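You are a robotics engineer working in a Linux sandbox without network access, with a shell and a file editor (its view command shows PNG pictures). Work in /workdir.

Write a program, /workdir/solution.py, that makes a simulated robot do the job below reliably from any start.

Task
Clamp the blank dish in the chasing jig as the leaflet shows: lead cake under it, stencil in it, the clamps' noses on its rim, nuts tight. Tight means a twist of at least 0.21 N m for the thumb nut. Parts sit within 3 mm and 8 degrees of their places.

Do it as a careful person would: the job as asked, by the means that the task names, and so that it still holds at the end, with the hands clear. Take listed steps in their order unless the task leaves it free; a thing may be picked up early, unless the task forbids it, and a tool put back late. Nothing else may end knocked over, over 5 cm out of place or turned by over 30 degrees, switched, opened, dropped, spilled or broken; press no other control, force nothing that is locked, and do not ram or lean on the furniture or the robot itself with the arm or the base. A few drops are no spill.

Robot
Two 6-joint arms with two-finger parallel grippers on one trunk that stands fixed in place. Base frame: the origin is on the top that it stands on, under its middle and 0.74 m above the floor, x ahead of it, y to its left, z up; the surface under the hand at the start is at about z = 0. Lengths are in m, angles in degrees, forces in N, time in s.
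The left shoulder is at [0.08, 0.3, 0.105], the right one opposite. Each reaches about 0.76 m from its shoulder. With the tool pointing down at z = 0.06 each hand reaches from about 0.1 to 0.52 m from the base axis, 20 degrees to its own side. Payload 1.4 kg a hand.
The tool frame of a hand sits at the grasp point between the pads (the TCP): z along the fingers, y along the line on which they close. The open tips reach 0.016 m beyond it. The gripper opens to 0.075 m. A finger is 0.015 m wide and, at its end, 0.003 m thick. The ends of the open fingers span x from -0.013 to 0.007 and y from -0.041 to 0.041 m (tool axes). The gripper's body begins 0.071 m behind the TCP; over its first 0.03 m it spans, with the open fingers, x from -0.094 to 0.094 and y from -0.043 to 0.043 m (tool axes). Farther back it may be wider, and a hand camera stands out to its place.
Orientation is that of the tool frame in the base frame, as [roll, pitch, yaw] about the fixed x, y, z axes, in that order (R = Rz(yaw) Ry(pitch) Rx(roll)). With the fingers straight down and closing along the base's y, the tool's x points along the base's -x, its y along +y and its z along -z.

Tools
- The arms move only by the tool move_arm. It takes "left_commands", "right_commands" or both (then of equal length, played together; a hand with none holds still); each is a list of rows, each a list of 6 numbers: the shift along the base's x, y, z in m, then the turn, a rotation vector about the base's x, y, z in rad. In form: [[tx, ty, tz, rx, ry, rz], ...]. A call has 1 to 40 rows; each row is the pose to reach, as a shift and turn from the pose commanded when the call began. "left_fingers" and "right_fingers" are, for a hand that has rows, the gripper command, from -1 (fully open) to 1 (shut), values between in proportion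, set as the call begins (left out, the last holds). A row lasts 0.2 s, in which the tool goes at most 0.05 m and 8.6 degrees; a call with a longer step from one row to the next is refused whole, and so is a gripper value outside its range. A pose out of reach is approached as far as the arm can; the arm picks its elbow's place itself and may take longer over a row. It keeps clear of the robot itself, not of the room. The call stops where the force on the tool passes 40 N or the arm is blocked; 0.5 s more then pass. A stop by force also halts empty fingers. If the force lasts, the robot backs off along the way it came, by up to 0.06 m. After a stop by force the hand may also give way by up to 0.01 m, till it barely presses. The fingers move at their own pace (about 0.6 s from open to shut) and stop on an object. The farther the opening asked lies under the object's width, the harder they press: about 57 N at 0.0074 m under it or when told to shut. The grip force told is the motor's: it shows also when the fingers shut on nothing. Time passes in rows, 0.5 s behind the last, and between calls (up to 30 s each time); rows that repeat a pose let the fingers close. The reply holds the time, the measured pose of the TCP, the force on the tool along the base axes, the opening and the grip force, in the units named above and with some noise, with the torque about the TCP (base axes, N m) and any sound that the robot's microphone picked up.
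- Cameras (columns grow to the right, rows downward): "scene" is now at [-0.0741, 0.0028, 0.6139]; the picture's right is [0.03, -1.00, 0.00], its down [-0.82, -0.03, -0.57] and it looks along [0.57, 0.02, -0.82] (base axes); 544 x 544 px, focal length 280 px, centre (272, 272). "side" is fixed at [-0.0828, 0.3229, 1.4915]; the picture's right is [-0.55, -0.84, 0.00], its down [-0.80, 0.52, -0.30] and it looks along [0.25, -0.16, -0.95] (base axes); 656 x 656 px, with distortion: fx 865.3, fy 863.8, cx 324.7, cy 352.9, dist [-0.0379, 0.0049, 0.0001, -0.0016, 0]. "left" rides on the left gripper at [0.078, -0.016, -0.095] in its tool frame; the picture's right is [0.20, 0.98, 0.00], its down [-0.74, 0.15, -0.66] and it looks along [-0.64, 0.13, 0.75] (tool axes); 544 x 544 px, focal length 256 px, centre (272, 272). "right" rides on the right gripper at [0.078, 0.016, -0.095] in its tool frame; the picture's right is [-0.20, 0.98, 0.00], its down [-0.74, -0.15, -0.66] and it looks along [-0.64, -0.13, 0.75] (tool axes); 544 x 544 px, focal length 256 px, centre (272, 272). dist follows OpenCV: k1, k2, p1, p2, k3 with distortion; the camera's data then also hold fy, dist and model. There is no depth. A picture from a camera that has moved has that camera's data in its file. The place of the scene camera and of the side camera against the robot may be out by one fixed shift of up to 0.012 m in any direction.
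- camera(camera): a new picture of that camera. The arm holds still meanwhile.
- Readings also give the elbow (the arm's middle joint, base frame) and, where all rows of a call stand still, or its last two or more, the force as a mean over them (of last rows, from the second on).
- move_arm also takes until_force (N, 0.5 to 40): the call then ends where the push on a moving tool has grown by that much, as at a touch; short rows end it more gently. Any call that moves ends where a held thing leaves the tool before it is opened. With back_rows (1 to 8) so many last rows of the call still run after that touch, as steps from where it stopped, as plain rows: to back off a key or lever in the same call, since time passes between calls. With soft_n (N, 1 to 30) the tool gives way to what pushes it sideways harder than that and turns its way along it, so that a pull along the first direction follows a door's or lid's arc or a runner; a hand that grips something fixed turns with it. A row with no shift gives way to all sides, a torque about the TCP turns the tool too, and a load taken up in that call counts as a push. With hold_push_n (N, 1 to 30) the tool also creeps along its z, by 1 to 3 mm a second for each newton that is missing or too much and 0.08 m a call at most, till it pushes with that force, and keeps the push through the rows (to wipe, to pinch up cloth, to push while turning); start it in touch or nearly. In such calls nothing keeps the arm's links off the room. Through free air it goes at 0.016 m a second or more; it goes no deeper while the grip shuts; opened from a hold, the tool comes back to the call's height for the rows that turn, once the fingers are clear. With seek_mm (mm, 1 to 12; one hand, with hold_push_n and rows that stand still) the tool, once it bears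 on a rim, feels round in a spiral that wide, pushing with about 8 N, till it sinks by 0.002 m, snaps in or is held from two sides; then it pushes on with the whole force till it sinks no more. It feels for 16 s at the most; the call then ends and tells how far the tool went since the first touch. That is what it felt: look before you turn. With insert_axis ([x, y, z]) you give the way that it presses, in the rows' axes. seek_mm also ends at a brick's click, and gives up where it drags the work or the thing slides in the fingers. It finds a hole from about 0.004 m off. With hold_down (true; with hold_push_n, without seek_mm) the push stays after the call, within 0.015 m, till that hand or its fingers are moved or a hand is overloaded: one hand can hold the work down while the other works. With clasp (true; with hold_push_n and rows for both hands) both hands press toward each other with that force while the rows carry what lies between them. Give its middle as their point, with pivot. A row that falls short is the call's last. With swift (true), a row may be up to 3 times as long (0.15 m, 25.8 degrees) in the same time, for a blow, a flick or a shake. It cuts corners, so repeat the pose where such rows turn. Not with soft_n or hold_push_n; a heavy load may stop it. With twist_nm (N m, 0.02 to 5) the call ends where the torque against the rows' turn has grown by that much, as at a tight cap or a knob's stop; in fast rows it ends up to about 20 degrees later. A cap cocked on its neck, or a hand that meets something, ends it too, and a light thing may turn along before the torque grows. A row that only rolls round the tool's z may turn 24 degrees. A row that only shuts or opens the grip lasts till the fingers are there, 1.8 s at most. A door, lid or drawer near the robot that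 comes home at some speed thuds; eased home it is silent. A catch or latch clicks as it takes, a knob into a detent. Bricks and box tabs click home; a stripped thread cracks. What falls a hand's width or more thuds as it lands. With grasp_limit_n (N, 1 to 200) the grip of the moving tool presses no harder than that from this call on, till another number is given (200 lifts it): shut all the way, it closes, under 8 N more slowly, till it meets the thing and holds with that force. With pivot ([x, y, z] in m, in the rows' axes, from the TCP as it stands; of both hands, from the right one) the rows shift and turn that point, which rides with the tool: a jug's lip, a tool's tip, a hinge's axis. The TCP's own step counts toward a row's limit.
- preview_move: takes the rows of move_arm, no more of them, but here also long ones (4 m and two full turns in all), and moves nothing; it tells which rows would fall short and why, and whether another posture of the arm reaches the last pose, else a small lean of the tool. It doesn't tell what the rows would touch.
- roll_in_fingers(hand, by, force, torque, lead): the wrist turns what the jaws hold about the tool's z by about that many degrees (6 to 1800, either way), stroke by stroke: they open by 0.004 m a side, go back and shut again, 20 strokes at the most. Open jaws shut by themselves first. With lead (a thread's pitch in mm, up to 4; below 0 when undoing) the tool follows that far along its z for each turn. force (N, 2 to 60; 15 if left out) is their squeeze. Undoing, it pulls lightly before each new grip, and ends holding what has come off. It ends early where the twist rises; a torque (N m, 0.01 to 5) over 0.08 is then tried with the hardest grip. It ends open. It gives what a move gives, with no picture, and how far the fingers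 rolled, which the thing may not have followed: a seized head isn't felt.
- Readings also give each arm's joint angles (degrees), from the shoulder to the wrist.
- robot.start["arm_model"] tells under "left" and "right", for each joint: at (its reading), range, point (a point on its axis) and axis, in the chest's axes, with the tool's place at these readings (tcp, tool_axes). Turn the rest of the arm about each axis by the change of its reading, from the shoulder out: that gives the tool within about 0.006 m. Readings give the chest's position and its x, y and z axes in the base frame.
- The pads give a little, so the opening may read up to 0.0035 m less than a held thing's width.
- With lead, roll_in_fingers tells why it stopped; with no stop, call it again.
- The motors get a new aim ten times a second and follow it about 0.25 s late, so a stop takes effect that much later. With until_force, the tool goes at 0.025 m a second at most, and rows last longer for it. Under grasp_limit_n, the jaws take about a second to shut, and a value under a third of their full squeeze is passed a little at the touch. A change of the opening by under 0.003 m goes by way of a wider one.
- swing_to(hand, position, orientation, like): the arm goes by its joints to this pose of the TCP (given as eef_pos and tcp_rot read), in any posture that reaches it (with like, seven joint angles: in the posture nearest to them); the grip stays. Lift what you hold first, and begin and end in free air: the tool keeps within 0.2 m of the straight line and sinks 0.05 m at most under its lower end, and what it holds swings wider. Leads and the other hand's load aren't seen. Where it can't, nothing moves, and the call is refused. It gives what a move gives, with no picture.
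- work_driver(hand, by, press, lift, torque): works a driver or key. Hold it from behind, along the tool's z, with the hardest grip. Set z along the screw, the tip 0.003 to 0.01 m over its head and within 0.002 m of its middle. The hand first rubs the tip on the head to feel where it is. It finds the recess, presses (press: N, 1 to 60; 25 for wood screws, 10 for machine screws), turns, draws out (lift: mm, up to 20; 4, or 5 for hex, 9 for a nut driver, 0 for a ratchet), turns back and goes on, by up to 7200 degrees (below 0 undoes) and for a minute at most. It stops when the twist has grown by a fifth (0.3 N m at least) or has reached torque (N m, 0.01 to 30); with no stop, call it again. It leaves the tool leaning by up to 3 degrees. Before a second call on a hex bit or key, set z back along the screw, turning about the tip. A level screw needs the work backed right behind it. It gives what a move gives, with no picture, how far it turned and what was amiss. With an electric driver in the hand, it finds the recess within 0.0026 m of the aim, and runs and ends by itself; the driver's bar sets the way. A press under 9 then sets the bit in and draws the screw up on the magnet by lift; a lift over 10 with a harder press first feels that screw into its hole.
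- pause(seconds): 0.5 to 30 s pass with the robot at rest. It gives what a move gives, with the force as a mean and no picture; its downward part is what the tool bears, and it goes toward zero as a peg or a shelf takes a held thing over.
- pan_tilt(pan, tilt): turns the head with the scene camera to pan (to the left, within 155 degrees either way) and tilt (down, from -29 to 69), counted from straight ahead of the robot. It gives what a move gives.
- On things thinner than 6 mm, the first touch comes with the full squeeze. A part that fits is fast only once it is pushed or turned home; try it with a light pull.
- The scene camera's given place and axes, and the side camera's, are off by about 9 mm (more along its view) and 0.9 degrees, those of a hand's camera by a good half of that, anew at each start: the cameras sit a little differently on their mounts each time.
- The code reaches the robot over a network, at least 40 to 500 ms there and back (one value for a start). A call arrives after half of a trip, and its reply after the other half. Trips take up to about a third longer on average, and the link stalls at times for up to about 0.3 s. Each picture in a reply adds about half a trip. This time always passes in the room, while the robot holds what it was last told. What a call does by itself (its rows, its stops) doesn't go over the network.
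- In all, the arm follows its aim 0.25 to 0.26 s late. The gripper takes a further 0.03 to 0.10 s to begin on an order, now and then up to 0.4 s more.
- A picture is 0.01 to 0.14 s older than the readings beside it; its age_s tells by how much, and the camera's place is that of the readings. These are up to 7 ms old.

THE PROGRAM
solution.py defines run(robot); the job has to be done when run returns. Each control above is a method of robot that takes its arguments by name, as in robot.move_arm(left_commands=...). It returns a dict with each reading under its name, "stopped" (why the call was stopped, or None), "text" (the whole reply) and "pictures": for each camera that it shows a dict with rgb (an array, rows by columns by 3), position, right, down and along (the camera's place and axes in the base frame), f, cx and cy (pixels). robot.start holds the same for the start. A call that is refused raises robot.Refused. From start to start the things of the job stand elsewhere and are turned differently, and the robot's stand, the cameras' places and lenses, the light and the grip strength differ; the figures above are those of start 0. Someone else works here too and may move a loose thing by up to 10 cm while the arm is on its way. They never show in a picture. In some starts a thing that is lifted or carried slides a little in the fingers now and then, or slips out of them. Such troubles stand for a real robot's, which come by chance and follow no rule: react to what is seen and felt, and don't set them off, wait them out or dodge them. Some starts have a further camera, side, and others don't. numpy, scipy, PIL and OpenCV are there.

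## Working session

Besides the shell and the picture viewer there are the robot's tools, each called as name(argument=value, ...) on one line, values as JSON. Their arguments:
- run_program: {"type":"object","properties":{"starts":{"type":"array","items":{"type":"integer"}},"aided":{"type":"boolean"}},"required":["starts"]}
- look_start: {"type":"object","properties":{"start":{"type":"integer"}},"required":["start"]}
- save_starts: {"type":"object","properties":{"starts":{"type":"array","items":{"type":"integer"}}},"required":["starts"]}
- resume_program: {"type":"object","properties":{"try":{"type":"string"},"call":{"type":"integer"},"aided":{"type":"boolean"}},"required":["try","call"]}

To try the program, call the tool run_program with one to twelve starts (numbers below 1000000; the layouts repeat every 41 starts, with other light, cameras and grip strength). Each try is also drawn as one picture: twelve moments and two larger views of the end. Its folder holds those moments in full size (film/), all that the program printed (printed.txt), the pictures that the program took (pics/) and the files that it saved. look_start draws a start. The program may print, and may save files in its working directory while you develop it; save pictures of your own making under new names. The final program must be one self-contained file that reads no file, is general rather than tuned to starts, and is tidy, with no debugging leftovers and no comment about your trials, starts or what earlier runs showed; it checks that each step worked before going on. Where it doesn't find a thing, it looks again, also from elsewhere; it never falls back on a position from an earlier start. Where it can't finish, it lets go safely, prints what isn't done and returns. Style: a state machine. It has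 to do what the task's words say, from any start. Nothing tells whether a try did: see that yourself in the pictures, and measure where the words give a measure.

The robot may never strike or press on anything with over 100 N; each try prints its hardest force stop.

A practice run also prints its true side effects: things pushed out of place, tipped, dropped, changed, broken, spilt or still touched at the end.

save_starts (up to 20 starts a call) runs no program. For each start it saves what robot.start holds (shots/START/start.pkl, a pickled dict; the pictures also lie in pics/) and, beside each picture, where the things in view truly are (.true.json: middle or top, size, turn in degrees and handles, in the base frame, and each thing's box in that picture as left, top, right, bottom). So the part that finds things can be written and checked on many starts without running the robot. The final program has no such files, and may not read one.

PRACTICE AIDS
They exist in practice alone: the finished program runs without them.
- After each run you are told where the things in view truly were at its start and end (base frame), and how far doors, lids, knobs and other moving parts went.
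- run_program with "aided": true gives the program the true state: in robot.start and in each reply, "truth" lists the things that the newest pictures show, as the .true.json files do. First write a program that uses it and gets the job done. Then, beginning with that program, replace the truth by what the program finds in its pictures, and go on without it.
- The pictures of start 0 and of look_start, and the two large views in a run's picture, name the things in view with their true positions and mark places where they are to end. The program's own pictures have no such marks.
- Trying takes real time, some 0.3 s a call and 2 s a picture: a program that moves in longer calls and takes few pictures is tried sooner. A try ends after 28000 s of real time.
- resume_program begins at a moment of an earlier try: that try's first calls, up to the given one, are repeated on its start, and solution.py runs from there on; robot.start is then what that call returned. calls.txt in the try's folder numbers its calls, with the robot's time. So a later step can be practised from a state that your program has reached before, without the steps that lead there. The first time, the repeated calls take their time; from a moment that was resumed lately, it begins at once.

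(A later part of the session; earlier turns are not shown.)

```bash
cd /workdir && cut -c1-210 runs/014_start0/notes.txt | head -190
```

```text
0 t0 find_fixtures
6 t14 fixtures [317.7  37.1   2.3] [-0.2  0.4  0.4] 0.7338007688522339 [630.1  -0.2  -0.2] [-0.1 -0.   1.3] 1.0
6 t14 calibrate
8 t22 view 8 [-45.  -5. 116.  41.   3. -10.] [323.5  14.9  23.5] [-0.5  2.1 -0.2] 0.23 571
10 t27 view 10 [-21.  17.  90.  79.  39. 112.] [338.   16.6  13.9] [-2.6 -1.1  1.6] 0.37 568
12 t34 view 12 [-92. -33. 130.  68. -42. -76.] [352.8  48.2  63. ] [ 0.4  1.2 -1.9] 0.28 546
14 t40 view 14 [-63.  24.  74.  78. -23.  62.] [318.6   2.4  -2.9] [-6.5  1.3  1.1] 0.72 549
16 t47 view 16 [ -63.   10.   96.   75.  -32. -105.] [318.8   9.6   5.8] [-3.1  0.2  1.5] 0.39 436
18 t51 view 18 [-22.  19.  88.  71.  25. -78.] [337.   17.8  12.7] [-4.8 -3.2 -0.1] 0.7 429
20 t58 view 20 [ -8. -18. 128.  43.  40.  69.] [318.8  24.8   3.9] [-0.1  0.2 -0.5] 0.71 471
22 t65 view 22 [-67. -12. 129.  33. -34. -60.] [332.7  25.8   2.4] [-0.5 -0.5 -0.6] 0.66 521
22 t65 left [-1.03  0.11  1.28  3.62 -3.65  0.99] [17.68 -4.66  1.13] [-3.4  3.  -9.1] [0.  0.1 0.1] 0.9872351288795471
25 t79 view 25 [62. 12. 96. 50.  8. -7.] [341.   17.2  -4.9] [-1.4  0.9 -0.5] 0.5 537
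27 t84 view 27 [  8.  20.  79.  82. -47. -75.] [322.9  37.6   4.7] [0.  2.5 0.1] 0.7 605
29 t90 view 29 [ 27.  36.  67.  82. -25.  69.] [333.6  29.5  -0.5] [0.4 0.7 0.9] 0.74 414
31 t95 view 31 [74. 31. 67. 82. 42. 73.] [336.4  30.1   2.4] [0.8 0.2 0.3] 0.62 592
31 t95 right [-0.37  0.54  0.61 -4.13 -0.22 -0.13] [-14.84  -0.86   5.37] [ 0.3 -2.2 -4.8] [ 0.2 -0.  -0. ] 0.9512439370155334
31 t95 jig [336.1  31.    0. ] [ 0.  0. -0.] ['[ 1.5  1.2 -0.3] [0.  0.4 0.1]', '[-0.4 -0.3 -1.4] [-0.4  0.1 -0. ]', '[-0.9  0.1  0.5] [-0.1 -0.1 -0. ]', '[ 0.3 -0.7  0.8] [-0.2 -0.2 -0.1]', '[ 0.7  2.1 -0.3] [
31 t95 choose
31 t95 search
38 t113 [('clamp', [286.0, 139.0]), ('clamp', [340.0, -228.0]), ('clamp', [112.0, -661.0]), ('clamp', [466.0, 73.0]), ('nut', [-43.0, -760.0]), ('nut', [-3.0, -759.0]), ('stencil', [443.0, 430.0]), ('dish', [23
38 t113 choose
38 t113 search
40 t119 [('clamp', [286.0, 139.0]), ('clamp', [340.0, -228.0]), ('clamp', [112.0, -661.0]), ('clamp', [466.0, 73.0]), ('nut', [-43.0, -760.0]), ('nut', [-3.0, -759.0]), ('stencil', [443.0, 430.0]), ('clamp', [4
40 t119 choose
40 t119 approach
40 t119 plan cake left [119.7 146.5  18.7] [180.   0. 135.] 2.3 False
42 t124 locate 42 cake [123.9 146.5   0.6] [-0.   0.1 -0. ] 1.0 78 off [ 0.9 -1.5  0.6] yaw -0 tilt 0
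42 t124 grasp
44 t128 locate 44 cake [123.2 147.5   0.2] [-0.   0.2 -0. ] 0.98 78 off [ 0.2 -0.5  0.2] yaw -0 tilt 0
48 t136 shut [ 0.3  0.8  0.1 -0.2  0.4 -0.1] 0.0541
50 t139 hold 50 [-0.1  0.3 -0.1] [ 0.2 -0.4 -0. ] 0.98 61 off [ 1.5 -0.3  0.2] yaw 0 tilt 0
50 t139 carry
51 t143 insert
52 t143 hold 52 [ 0.6 -0.2 -1.1] [ 0.2  0.1 -0. ] 0.77 61 off [ 1.9  2.9 -0.1] yaw 0 tilt 1
52 t143 jig 52 [ 0.4  1.3 -0.3] [-0.3  0.5  0.1] 0.74 351
52 t143 miss [  1.5  -2.4 -51.4]
56 t151 hold 56 [ 0.1  0.  -0.1] [ 0.1  0.2 -0. ] 0.94 61 off [1.2 1.8 0.7] yaw 0 tilt 1
56 t151 jig 56 [ 0.2  0.  -0.1] [-0.5  0.2 -0.1] 0.7 296
56 t151 miss [-0.1 -0.3 -0. ]
57 t155 dipped [-1.6 -0.2  3.6] [0.1 0.7 0.1]
57 t155 home [-1.6 -0.2  3.6] [0.1 0.7 0.1]
61 t163 inspect
62 t163 jig 62 [0.2 0.  1.3] [-0.4  0.3 -0.1] 0.69 387
62 t163 seated [-0.4  0.4  0.5] [  1.7  -2.9 -45. ] 0.81 78
62 t163 choose
62 t163 approach
62 t163 plan dish left [262.3 305.7  25.6] [180.   0. 150.] 0.8 False
64 t168 locate 64 dish [231.6 248.6  -1. ] [0.4 0.5 0. ] 0.72 93 off [-2.2  1.5 -1.5] yaw -0 tilt 0
64 t168 grasp
66 t173 locate 66 dish [229.6 249.7  -0.9] [-0.3  0.7 -0. ] 0.75 86 off [-4.2  2.8 -1.4] yaw -0 tilt 0
71 t184 shut [-0.2 -0.6 -0.6  0.1 -0.3  0.1] 0.0055
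73 t187 hold 73 [-2.7  0.3  1.1] [ 2.8 -0.8 -3. ] 0.38 76 off [-2.3 -0.8 11.4] yaw 0 tilt 8
73 t187 carry
74 t193 insert
75 t193 hold 75 [-0.8 -0.5 -0.7] [ 3.3 -1.1 -3. ] 0.48 73 off [-1.1 -2.  12.3] yaw 0 tilt 8
75 t193 jig 75 [-2.3 -0.2 -0.6] [-0.2  0.5 -0.3] 0.74 153
75 t193 miss [ -3.    2.2 -52.8]
91 t220 hold 91 [-0.7 -0.3 -2. ] [ 0.  -2.   1.6] 0.52 69 off [-1.6  1.  13.7] yaw 0 tilt 8
91 t220 jig 91 [-1.6  2.9  0.1] [-0.1  0.5  0.1] 0.68 174
91 t220 miss [ 0.8  5.1 -6.6]
106 t246 hold 106 [ 0.   0.6 -1.4] [-1.6 -0.9 -0.3] 0.57 71 off [-0.5  1.5 12.7] yaw 0 tilt 8
106 t246 jig 106 [-2.3  2.7 -0.2] [-0.1  0.6 -0.1] 0.66 183
106 t246 miss [ 0.5  3.  -5.9]
121 t270 hold 121 [-0.4  0.1 -0.1] [-0.4 -0.3  0.1] 0.58 71 off [ 0.2  1.4 12.9] yaw 0 tilt 8
121 t270 jig 121 [-2.1  2.8  0.4] [-0.2  0.6  0. ] 0.65 181
121 t270 miss [ 1.   3.4 -5.4]
136 t300 dipped [ 0.7 -5.8  8.9] [-3.6  1.2  1.3]
136 t300 home [ 0.7 -5.8  8.9] [-3.6  1.2  1.3]
140 t308 inspect
141 t308 jig 141 [-1.2  1.6  1.1] [-0.4  0.5  0.1] 0.63 323
141 t308 seated [-1.1 -0.4 -0.9] [  0.4  -0.  -15. ] 0.88 86
141 t308 choose
141 t308 approach
141 t308 plan stencil left [435.5 428.7  33.5] [-180.    0. -150.] 0.8 False
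143 t312 locate 143 stencil [438.1 431.9  -0.7] [0.2 0.1 0. ] 0.97 130 off [-2.9  3.8 -0.7] yaw 0 tilt 0
143 t312 grasp
145 t317 locate 145 stencil [438.2 430.2   0.6] [ 0.1 -0.1 -0. ] 0.99 119 off [-2.8  2.1  0.6] yaw 0 tilt 0
158 t346 shut [-0.9 -0.  -4.3  0.4 -0.3 -0.2] 0.0206
160 t349 hold 160 [0. 0. 1.] [ 0.2 -0.3 -0. ] 0.96 95 off [-3.5  4.2  0.8] yaw 0 tilt 0
160 t349 carry
161 t357 insert
162 t357 hold 162 [ 0.  -0.2 -1.2] [0.  0.7 0. ] 0.86 95 off [1.  1.4 4.1] yaw 0 tilt 2
162 t357 jig 162 [-0.2 -0.2  1.1] [-0.2  0.4 -0.2] 0.75 359
162 t357 miss [  3.2  -1.9 -37.1]
166 t364 hold 166 [-0.2 -0.3 -0. ] [-0.4 -0.1  0. ] 0.76 104 off [2.7 0.9 3.5] yaw 0 tilt 1
166 t364 jig 166 [ 2.  -0.3  1.1] [-0.4  0.1  0. ] 0.7 311
166 t364 miss [1.8 1.5 0.4]
173 t375 hold 173 [-0.  -0.1 -0.1] [-0.1  0.1 -0. ] 0.7 104 off [1.7 1.7 2.4] yaw 0 tilt 1
173 t375 jig 173 [ 1.6  0.4 -0.2] [-0.3  0.2  0.1] 0.7 295
173 t375 miss [0.7 0.4 0.3]
174 t379 dipped [ 0.  -0.9  1.6] [ 0.1  0.4 -0.1]
174 t379 home [ 0.  -0.9  1.6] [ 0.1  0.4 -0.1]
178 t387 inspect
179 t387 jig 179 [ 0.8 -0.  -1.1] [-0.4  0.6  0. ] 0.78 270
179 t387 seated [-0.1 -0.4  2.4] [  0.2  -0.5 -60. ] 0.85 132
179 t387 choose
179 t387 approach
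179 t387 plan clamp left [544.8 261.2  18.3] [ 180.   10. -112.] 3.2 False
181 t396 locate 181 clamp [565.4 244.4   0. ] [  0.  -0. -89.] 0.17 108 off [ 87.4 320.9   0. ] yaw -160 tilt 0
181 t396 choose
181 t396 approach
181 t396 plan clamp left [367.9 215.2  18.3] [-180.    10.   -93.4] 3.2 False
183 t403 locate 183 clamp [363.3 201.7  -0. ] [ 0.2  0.  89.9] 0.3 103 off [-114.6  277.3   -0. ] yaw 19 tilt 0
183 t403 choose
183 t403 approach
183 t403 plan clamp right [ 117.1 -660.7   18.4] [180.  28.   6.] 7.2 False
186 t418 locate 186 clamp [ 103.4 -680.9   -0.2] [   0.3    0.1 -179.7] 0.51 111 off [-332.2 -215.8   -0.2] yaw -40 tilt 0
186 t418 plan clamp right [  97.9 -680.9   18.3] [-180.    28.  -179.7] 7.3 False
188 t427 locate 188 clamp [  85.7 -683.    -0.2] [  0.2  -0.  179.2] 0.28 117 off [-349.9 -217.9   -0.2] yaw -41 tilt 0
188 t427 choose
188 t427 approach
188 t427 plan clamp right [ 338.1 -228.2   17.3] [-180.     0.  -179.7] 10.3 [196.1 -89.    0. ] [ 0.  0. 90.]
190 t438 locate 190 clamp [ 374.2 -207.7   -0. ] [ -0.    0.  -90.6] 0.33 90 off [-8.8 29.8 -0. ] yaw 5 tilt 0
190 t438 choose
190 t438 approach
190 t438 plan clamp right [ 428.6 -468.5   18.3] [-180.    28.  -138.6] 6.4 False
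192 t447 locate 192 clamp [ 432.4 -471.3   -0.6] [  -0.1   -0.3 -139.4] 0.68 117 off [-3.3 -6.  -0.6] yaw 1 tilt 0
192 t447 grasp
194 t452 locate 194 clamp [ 432.  -469.2   -0.8] [   0.    -0.5 -139.3] 0.71 121 off [-3.7 -3.9 -0.8] yaw 1 tilt 0
197 t458 shut [-0.6 -0.8  0.9 -0.   0.1 -0.4] 0.0193
199 t462 hold 199 [0.  0.3 0.4] [ 0.   0.8 -0.1] 0.81 82 off [-3.9 -5.1 -0.1] yaw -0 tilt 1
199 t462 carry
200 t470 insert
201 t470 hold 201 [ 0.4  0.2 -0.6] [-0.   0.2 -0. ] 0.92 83 off [ 1.  -0.5  0.9] yaw -0 tilt 1
201 t470 jig 201 [ 1.6 -1.3 -0.1] [ 0.2  0.2 -0. ] 0.8 147
201 t470 miss [  1.7  -6.  -23.1]
211 t487 hold 211 [ 0.2 -0.  -0.2] [ 0.1 -0.1 -0.1] 0.86 82 off [ 1.6 -1.8  1.6] yaw -0 tilt 1
211 t487 jig 211 [ 2.5 -2.5  0.5] [ 0.3  0.2 -0.2] 0.86 120
211 t487 miss [ 1.  -2.2  3.9]
226 t511 hold 226 [ 0.1  0.1 -0.2] [ 0.1  0.2 -0. ] 0.85 82 off [ 0.2 -2.5  0.8] yaw -0 tilt 2
226 t511 jig 226 [ 2.2 -3.   0.2] [ 0.2  0.3 -0.2] 0.8 129
226 t511 miss [-0.9 -1.  -0.9]
233 t521 hold 233 [-0.1 -0.   0.2] [ 0.  -0.   0.1] 0.9 82 off [ 1.1 -2.4  0.3] yaw -0 tilt 1
233 t521 jig 233 [ 2.3 -2.9 -0. ] [ 0.2  0.3 -0.2] 0.86 130
233 t521 miss [ 0.3  0.1 -0.5]
234 t525 dipped [-1.4 -2.  29.7] [-0.1  0.5 -0.1]
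>> insert: the clamp missed the stud
235 t529 recover
236 t531 carry
237 t533 insert
238 t533 hold 238 [-0.   0.1  0. ] [-0.   0.1  0.1] 0.95 83 off [ 0.1 -0.1  0.4] yaw -0 tilt 2
238 t533 jig 238 [ 1.1 -0.8 -0.5] [0.3 0.2 0. ] 0.81 143
238 t533 miss [ -4.   -2.  -27.1]
242 t540 hold 242 [ 0.  -0.1 -0.1] [ 0.1 -0.2 -0.1] 0.86 82 off [ 1.  -2.2  1. ] yaw -0 tilt 1
242 t540 jig 242 [ 1.8 -2.8  0.4] [0.5 0.3 0. ] 0.85 120
242 t540 miss [ 0.1 -1.9  3.2]
246 t545 hold 246 [-0.2  0.   0.1] [-0.1 -0.1 -0. ] 0.88 82 off [ 1.3 -2.5  1.3] yaw -0 tilt 1
246 t545 jig 246 [ 2.1 -3.1  0.3] [0.5 0.2 0.1] 0.86 126
246 t545 miss [-0.1  0.1  0.8]
247 t550 dipped [-0.  -0.6 31.2] [ 0.2  0.5 -0.2]
>> insert: the clamp missed the stud
248 t554 recover
249 t556 carry
250 t558 insert
251 t558 hold 251 [0.  0.  0.1] [0.1 0.3 0.1] 0.97 82 off [-0.  -0.2 -0.2] yaw 0 tilt 1
251 t558 jig 251 [ 0.9 -0.8 -0.6] [0.2 0.2 0.1] 0.86 146
251 t558 miss [  0.1   1.4 -25.6]
254 t563 hold 254 [-0.1 -0.1  0.1] [-0.  -0.1 -0.1] 0.9 82 off [-0.9 -0.8  1.5] yaw 0 tilt 1
254 t563 jig 254 [ 0.6 -0.8  0.4] [ 0.2  0.3 -0.3] 0.87 117
254 t563 miss [-0.3  0.5  1.6]
255 t568 dipped [-0.5 -0.1 28.9] [0.1 0.1 0.4]
>> insert: the clamp missed the stud
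256 t572 recover
257 t574 carry
258 t578 put_down
259 t578 hold 259 [ 0.1 -0.  -0.1] [-0.2  0.3  0. ] 0.9 82 off [-1.3 -3.4 -0.6] yaw 0 tilt 1
266 t592 locate 266 clamp [ 406.5 -156.7   -0.4] [   0.1   -0.2 -165.8] 0.7 121 off [-1.1 -1.6 -0.4] yaw -1 tilt 0
266 t592 choose
266 t592 approach
266 t592 plan clamp right [ 380.3 -244.7   18.3] [-180.    28.   -95.6] 6.7 False
268 t600 locate 268 clamp [ 382.5 -241.5   -0.4] [ -0.2  -0.1 -95.8] 0.76 117 off [-0.4 -4.1 -0.4] yaw 0 tilt 0
268 t600 grasp
270 t605 locate 270 clamp [ 381.6 -240.3   -0.9] [ -0.   -0.3 -95.3] 0.74 121 off [-1.4 -2.8 -0.9] yaw 1 tilt 0
273 t611 shut [-1.3 -0.2 -0.7  0.1 -0.  -0.1] 0.0192
275 t614 hold 275 [0.2 0.3 0.4] [ 0.1 -0.2  0.1] 0.77 81 off [-0.5 -3.9 -0.9] yaw -0 tilt 0
275 t614 carry
276 t620 insert
277 t620 hold 277 [ 0.5  0.1 -0.6] [-0.1  0.6  0.2] 0.9 81 off [ 0.7 -0.3  1.3] yaw 0 tilt 1
277 t620 jig 277 [ 1.4 -1.2 -0. ] [ 0.1  0.2 -0.1] 0.83 148
277 t620 miss [  4.9  -3.1 -24.6]
281 t627 hold 281 [ 0.1 -0.  -0.2] [-0.  -0.   0.1] 0.81 81 off [ 1.1 -1.6  1.6] yaw -0 tilt 1
281 t627 jig 281 [ 2.  -1.9  0.7] [ 0.4  0.2 -0.1] 0.87 125
281 t627 miss [-0.  -0.8  1.9]
282 t632 dipped [ 0.1 -1.7 29. ] [ 0.4  0.2 -0.1]
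>> insert: the clamp missed the stud
283 t635 recover
284 t638 carry
285 t640 insert
286 t640 hold 286 [0.  0.1 0. ] [-0.1  0.2 -0. ] 0.91 81 off [-1.   0.   0.7] yaw 1 tilt 1
```

```bash
cd /workdir && wc -l src/*.py exp/head.py && cat mk.sh && cat exp/head.py && cat src/a_geometry.py src/b_shapes.py
```

```text
  115 src/a_geometry.py
  176 src/b_shapes.py
  157 src/c_vision.py
  310 src/d_arm.py
   38 src/e_calib.py
  140 src/f_space.py
   92 src/g_find.py
  165 src/h_plan.py
   57 src/i_world.py
  448 src/j_job.py
   27 exp/head.py
 1725 total
#!/bin/bash
cd /workdir; cat src/[a-z]_*.py exp/head.py "$@" > solution.py; python3 -m py_compile solution.py


import pickle
VERBOSE = 0
VIEWS, TORQUES, STATES = [], [], []
UNITS = np.r_[[1e3] * 3, [1 / DEG] * 3]
NAMES = {'lead cake': 'cake', 'blank dish': 'dish', 'scale stencil': 'stencil', 'strap clamp': 'clamp', 'thumb nut': 'nut'}
np.set_printoptions(precision=2, suppress=True, linewidth=200)
LOG = []
def show(T): return '%s %s' % (np.round(T[:3, 3] * 1e3, 1), np.round(Rotation.from_matrix(T[:3, :3]).as_euler('xyz', degrees=True), 1))
def note(job, *what):
    LOG.append('%d t%.0f ' % (len(job.link.log) - 1, job.link.readings['t']) + ' '.join(map(str, what)))
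    if len(what) == 1 and isinstance(what[0], str):
        w = job.world
        STATES.append(dict(n=len(job.link.log) - 1, state=what[0], jig=w.jig, leaflet=w.leaflet, step=job.step, parts=[dict(p.__dict__) for p in w.parts], hold=job.hold, arm=job.arm and job.arm.name, parking={a.name: q for a, q in w.parking.items()}, arms={a.name: {k: copy.copy(v) for k, v in a.__dict__.items() if k != 'link'} for a in job.arms}, scene_error=job.scene_error))
def off_truth(job, kind, pose):
    t = [t for t in job.link.log[-1][2].get('truth', []) if NAMES.get(t['name']) == kind]
    if not t: return ''
    c = apply(pose, (-0.45 * MM * (kind == 'clamp'), 0, HEIGHTS[kind] / 2))
    t = min(t, key=lambda t: np.linalg.norm(t['centre'] - c))
    return 'off %s yaw %.0f tilt %s' % (np.round((c - t['centre']) * 1e3, 1), wrap(yaw_of(pose) - (t['yaw'] + 180) * DEG) / DEG * (kind == 'clamp'), t['tilt'])
_print = print
def print(*a):
    LOG.append('>> ' + ' '.join(map(str, a))); _print(*a)
def dump(job):
    open('notes.txt', 'w').write('\n'.join(LOG) + '\n')
    pickle.dump(dict(log=job.link.log, views=VIEWS, states=STATES), open('log.pkl', 'wb'))
import copy
import itertools
from collections import namedtuple
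from functools import lru_cache, partial

import cv2
import numpy as np
from scipy import ndimage
from scipy.optimize import least_squares
from scipy.sparse.csgraph import dijkstra
from scipy.spatial import ConvexHull
from scipy.spatial.transform import Rotation

MM = 0.001
DEG = np.pi / 180
UP = np.array([0.0, 0.0, 1.0])
RANDOM = np.random.default_rng(0)


class Trouble(Exception):
    """A step did not work out and has to be tried anew."""


# ---------------------------------------------------------------- geometry

def turn_about(axis, angle):
    """The rotation about a base axis, for one angle or an array of them."""
    i, j = (axis + 1) % 3, (axis + 2) % 3
    axes = np.zeros(np.shape(angle) + (3, 3))
    axes[..., axis, axis] = 1
    axes[..., i, i] = axes[..., j, j] = np.cos(angle)
    axes[..., j, i], axes[..., i, j] = np.sin(angle), -np.sin(angle)
    return axes


rx, ry, rz = (partial(turn_about, axis) for axis in range(3))


def unit(v):
    v = np.asarray(v, float)
    return v / np.maximum(np.linalg.norm(v, axis=-1, keepdims=True), 1e-12)


def wrap(a, period=2 * np.pi):
    return (a + period / 2) % period - period / 2


def frame(position=(0, 0, 0), axes=np.eye(3)):
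    pose = np.zeros(np.broadcast_shapes(np.shape(position)[:-1], np.shape(axes)[:-2]) + (4, 4))
    pose[..., :3, 3], pose[..., :3, :3], pose[..., 3, 3] = position, axes, 1
    return pose


def flat(x, y, yaw=0.0, z=0.0):
    return frame((x, y, z), rz(yaw))


def inv(pose):
    return frame(-pose[:3, :3].T @ pose[:3, 3], pose[:3, :3].T)


def apply(pose, points):
    """Points of a body at one pose, or at each of an array of poses."""
    points = np.asarray(points)
    position = pose[..., :3, 3] if min(pose.ndim - 1, points.ndim) == 1 else pose[..., None, :3, 3]
    return points @ np.swapaxes(pose[..., :3, :3], -1, -2) + position


def twist(x):
    return frame(x[:3], cv2.Rodrigues(np.asarray(x[3:6], float))[0])


def turn_of(axes):
    return Rotation.from_matrix(axes).as_rotvec()


def untwist(pose):
    return np.r_[pose[:3, 3], turn_of(pose[:3, :3])]


def shifted(pose, shift):
    return frame(pose[..., :3, 3] + shift, pose[..., :3, :3])


def raised(pose, height):
    return shifted(pose, height * UP)


def between(a, b, share):
    turn = cv2.Rodrigues(share * turn_of(b[:3, :3] @ a[:3, :3].T))[0]
    return frame(a[:3, 3] + share * (b[:3, 3] - a[:3, 3]), turn @ a[:3, :3])


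def yaw_of(pose):
    return np.arctan2(pose[..., 1, 0], pose[..., 0, 0])


def level(pose):
    return frame(pose[:3, 3], rz(yaw_of(pose)))


def tilt_of(pose):
    return np.arccos(np.clip(pose[2, 2], -1, 1))


def apart(a, b):
    """Distance of two poses as seen from above."""
    return np.linalg.norm(a[:2, 3] - b[:2, 3])


def downward(yaw, lean=0.0):
    """Tool axes with the camera looking towards yaw and the fingers leaning that way."""
    return rz(yaw) @ ry(np.pi - lean)


# ---------------------------------------------------------------- shapes

class Shape:
    """Edge samples of a body, and the convex solids that may hide them.

    A row holds a point, the edge's direction, the normals of the two faces that meet
    there, and whether the edge also shows where it is no outline.
    """

    def __init__(self, rows=(), solids=()):
        self.rows = np.reshape(np.asarray(rows, float), (-1, 13))
        self.solids = list(solids)

    def __add__(self, other):
        return Shape(np.vstack([self.rows, other.rows]), self.solids + other.solids)

    def moved(self, pose):
        axes, rows = pose[:3, :3], self.rows.copy()
        rows[:, :12] = (rows[:, :12].reshape(-1, 3) @ axes.T).reshape(-1, 12)
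        rows[:, :3] += pose[:3, 3]
        normals = [s[:, :3] @ axes.T for s in self.solids]
        return Shape(rows, [np.c_[n, s[:, 3] - n @ pose[:3, 3]] for n, s in zip(normals, self.solids)])

    def seen_from(self, eye):
        rows = self.rows
        sight = eye - rows[:, :3]
        first, second = (rows[:, 6:9] * sight).sum(1) > 0, (rows[:, 9:12] * sight).sum(1) > 0
        rows = rows[(first != second) | (first & second & (rows[:, 12] > 0))]
        return rows[~hidden(rows[:, :3], eye, self.solids)]


def hidden(points, eye, solids, swell=-0.2 * MM):
    """Tells for each point whether one of the solids lies between it and the eye."""
    out = np.zeros(len(points), bool)
    length = np.linalg.norm(eye - points, axis=1)
    rays = (eye - points) / length[:, None]
    for faces in solids:
        height, rate = points @ faces[:, :3].T + faces[:, 3] - swell, rays @ faces[:, :3].T
        reach = -height / np.where(np.abs(rate) < 1e-9, 1e-9, rate)
        enter = np.where(rate < 0, reach, -np.inf).max(1)
        leave = np.where(rate >= 0, reach, np.inf).min(1)
        out |= (leave > np.maximum(enter, 0) + 0.25 * MM) & (enter < length)
    return out


def solid(points):
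    return np.unique(np.round(ConvexHull(points).equations, 7), axis=0)


def edge(a, b, first, second, count, crease=True):
    a, b = np.asarray(a, float), np.asarray(b, float)
    shares = 0.1 + 0.8 * (np.arange(count) + 0.5) / max(count, 1)
    return [np.r_[a + (b - a) * t, unit(b - a), first, second, crease] for t in shares]


def prism(outline, foot, top, counts, upright, foot_edges=True, bevel=0.1):
    """An upright prism over an anticlockwise outline; sizes in mm."""
    corners, foot, top, bevel = np.c_[outline, np.zeros(len(outline))] * MM, foot * MM, top * MM, bevel * MM
    sides = list(zip(corners, np.roll(corners, -1, 0)))
    normals = [unit(np.cross(b - a, UP)) for a, b in sides]
    rows, points = [], []
    for i, ((a, b), normal) in enumerate(zip(sides, normals)):
        for height, up in [(top, UP), (foot, -UP)][:1 + foot_edges]:
            inner, outer = height * UP - bevel * normal, height * UP - bevel * up
            rows += edge(a + inner, b + inner, up, unit(up + normal), counts[i], False)
            rows += edge(a + outer, b + outer, unit(up + normal), normal, counts[i])
        rows += edge(a + foot * UP, a + top * UP, normals[i - 1], normal, upright)
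        inset = bevel * (normal + normals[i - 1]) / (1 + normal @ normals[i - 1])
        points += [a - inset + foot * UP, a + (foot + bevel) * UP, a + (top - bevel) * UP, a - inset + top * UP]
    return Shape(rows, [solid(points)])


def box(x0, x1, y0, y1, *rest):
    return prism([[x0, y0], [x1, y0], [x1, y1], [x0, y1]], *rest)


def lathe(profile, count, upright=0, filled=True, creases=True):
    """A body of revolution with a profile of (radius, height) points; sizes in mm."""
    def at(v, a):
        return np.array([v[0] * np.cos(a), v[0] * np.sin(a), v[1]])

    profile = np.array(profile) * MM
    steps = np.diff(profile, axis=0)
    normals = unit(np.c_[steps[:, 1], -steps[:, 0]])
    rows = [np.r_[at(profile[i], a), -np.sin(a), np.cos(a), 0, at(normals[i - 1], a), at(normals[i], a), creases]
            for i in range(1, len(profile) - 1) for a in np.arange(count) * 2 * np.pi / count]
    for i, normal in enumerate(normals):
        if normal[0] > 0.9 and steps[i, 1] > 4 * MM:
            for a in np.arange(0, 360, 10) * DEG:
                rows += edge(at(profile[i], a), at(profile[i + 1], a),
                             at(normal, a - 5 * DEG), at(normal, a + 5 * DEG), upright, False)
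    corners = [at(v, a) for v in profile for a in np.arange(0, 360, 18) * DEG]
    return Shape(rows, [solid(corners)] if filled else [])


def loft(near, far, count, cap=0):
    """The solid between two quadrilaterals, of which only the outline shows."""
    middle = np.vstack([near, far]).mean(0)
    normals, rows = [], []
    for i, j in zip(range(4), (1, 2, 3, 0)):
        normal = unit(np.cross(far[j] - near[i], far[i] - near[j]))
        normals.append(normal * np.sign(normal @ (near[i] + near[j] + far[i] + far[j] - 4 * middle)))
    for i, j in zip(range(4), (1, 2, 3, 0)):
        rows += edge(near[i], far[i], normals[i - 1], normals[i], count, False)
        rows += edge(near[i], near[j], UP, normals[i], cap, False)
    return Shape(rows, [solid(np.vstack([near, far]))])


# Cross-sections of a finger in mm: tool z, its two x and its two distances from the jaw.
FINGER = np.array([[14.33, 5.99, -6.15, 0.0, 2.81], [-12.3, 6.01, -29.03, 0.72, 7.53],
                   [-52.0, 6.27, -65.02, 3.56, 23.91]])
TIP = FINGER[0][0] * MM


def finger_sections(width, side):
    return [np.array([[x * MM, side * (width / 2 + y * MM), z * MM]
                      for x, y in ((front, inner), (front, outer), (back, outer), (back, inner))])
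            for z, front, back, inner, outer in FINGER]


def fingers_shape(width):
    shape = Shape()
    for side in (1, -1):
        tip, knee, root = finger_sections(width, side)
        shape += loft(tip, knee, 16, 4) + loft(knee, root, 16)
    return shape


PLATE_RADIUS, PLATE_TOP = 122 * MM, 13.9 * MM
STUD_CIRCLE, STUD_TOP, PAD_TOP = 88.2 * MM, 86 * MM, 55.9 * MM


def jig_shape():
    """The jig, with its x axis through the block that faces the leaflet."""
    shape = lathe([[0, 0], [122, 0], [122, 13.9], [0, 13.9]], 120)
    shape += lathe([[33.5, 13.9], [33.5, 19.3], [29.8, 19.3], [29.8, 13.9]], 40, filled=False)
    post = box(78.9, 116, -16.4, 16.4, 13.9, 50.6, [8] * 4, 8, False)
    post += box(102.4, 116, -10.7, 10.7, 50.6, 55.9, [5] * 4, 0, False)
    for y in (10.7, -16.9):
        post += box(102.4, 116.2, y, y + 6.2, 50.6, 62.9, [4, 1, 4, 1], 3, False)
    post += lathe([[2.9, 50.6], [2.9, 85], [1.9, 86], [0, 86]], 14, 10, creases=False).moved(flat(STUD_CIRCLE, 0))
    lug = box(117, 140.2, -11.8, 11.8, 0, 6.2, [4, 5, 4, 0], 0)
    for piece, turns in ((post, (0, 120, 240)), (lug, (90, 270))):
        for turn in turns:
            shape += piece.moved(flat(0, 0, turn * DEG))
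    return shape


def leaflet_shape():
    """The outline of the leaflet's board, which leans back along x."""
    corners = np.array([[-96.5, 210, 0], [-96.5, -210, 0], [50, -210, 265], [50, 210, 265]]) * MM
    face = unit(np.cross(corners[1] - corners[0], corners[2] - corners[1]))
    return Shape([row for a, b in zip(corners, np.roll(corners, -1, 0)) for row in edge(a, b, face, -face, 30)])


def bore(radius, top, count=20):
    return lathe([[radius + 1, top], [radius, top], [radius, top - 2]], count, filled=False)


def rounded(profile, count, upright):
    return lathe(profile, count, upright, creases=False)


JIG, LEAFLET = jig_shape(), leaflet_shape()
SHAPES = {
    'cake': rounded([[0, 0], [27, 0], [28, 1], [28, 13], [27, 14], [0, 14]], 72, 3),
    'dish': rounded([[0, 1], [62, 3], [66, 8], [70, 30], [69.5, 30.8], [0, 30.8]], 90, 4)
    + lathe([[68, 30.8], [67.2, 30.8], [64, 8]], 90, filled=False, creases=False),
    'stencil': rounded([[0, 0], [60.3, 0], [60.3, 1.5], [0, 1.5]], 90, 0)
    + rounded([[0, 1.5], [8.3, 1.5], [9.6, 26], [10.6, 28.5], [10.6, 34], [9.8, 35], [0, 35]], 24, 6),
    'clamp': prism([[25, -3.7], [25, 3.7], [12.8, 10], [-25.9, 10], [-25.9, -10], [12.8, -10]],
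                   0, 12, [4, 6, 14, 8, 14, 6], 3, bevel=0.8) + bore(4.7, 12),
    'nut': rounded([[0, 0], [12.9, 0], [13.9, 1], [13.9, 14], [12.9, 15], [0, 15]], 48, 4) + bore(4.2, 15),
}
```

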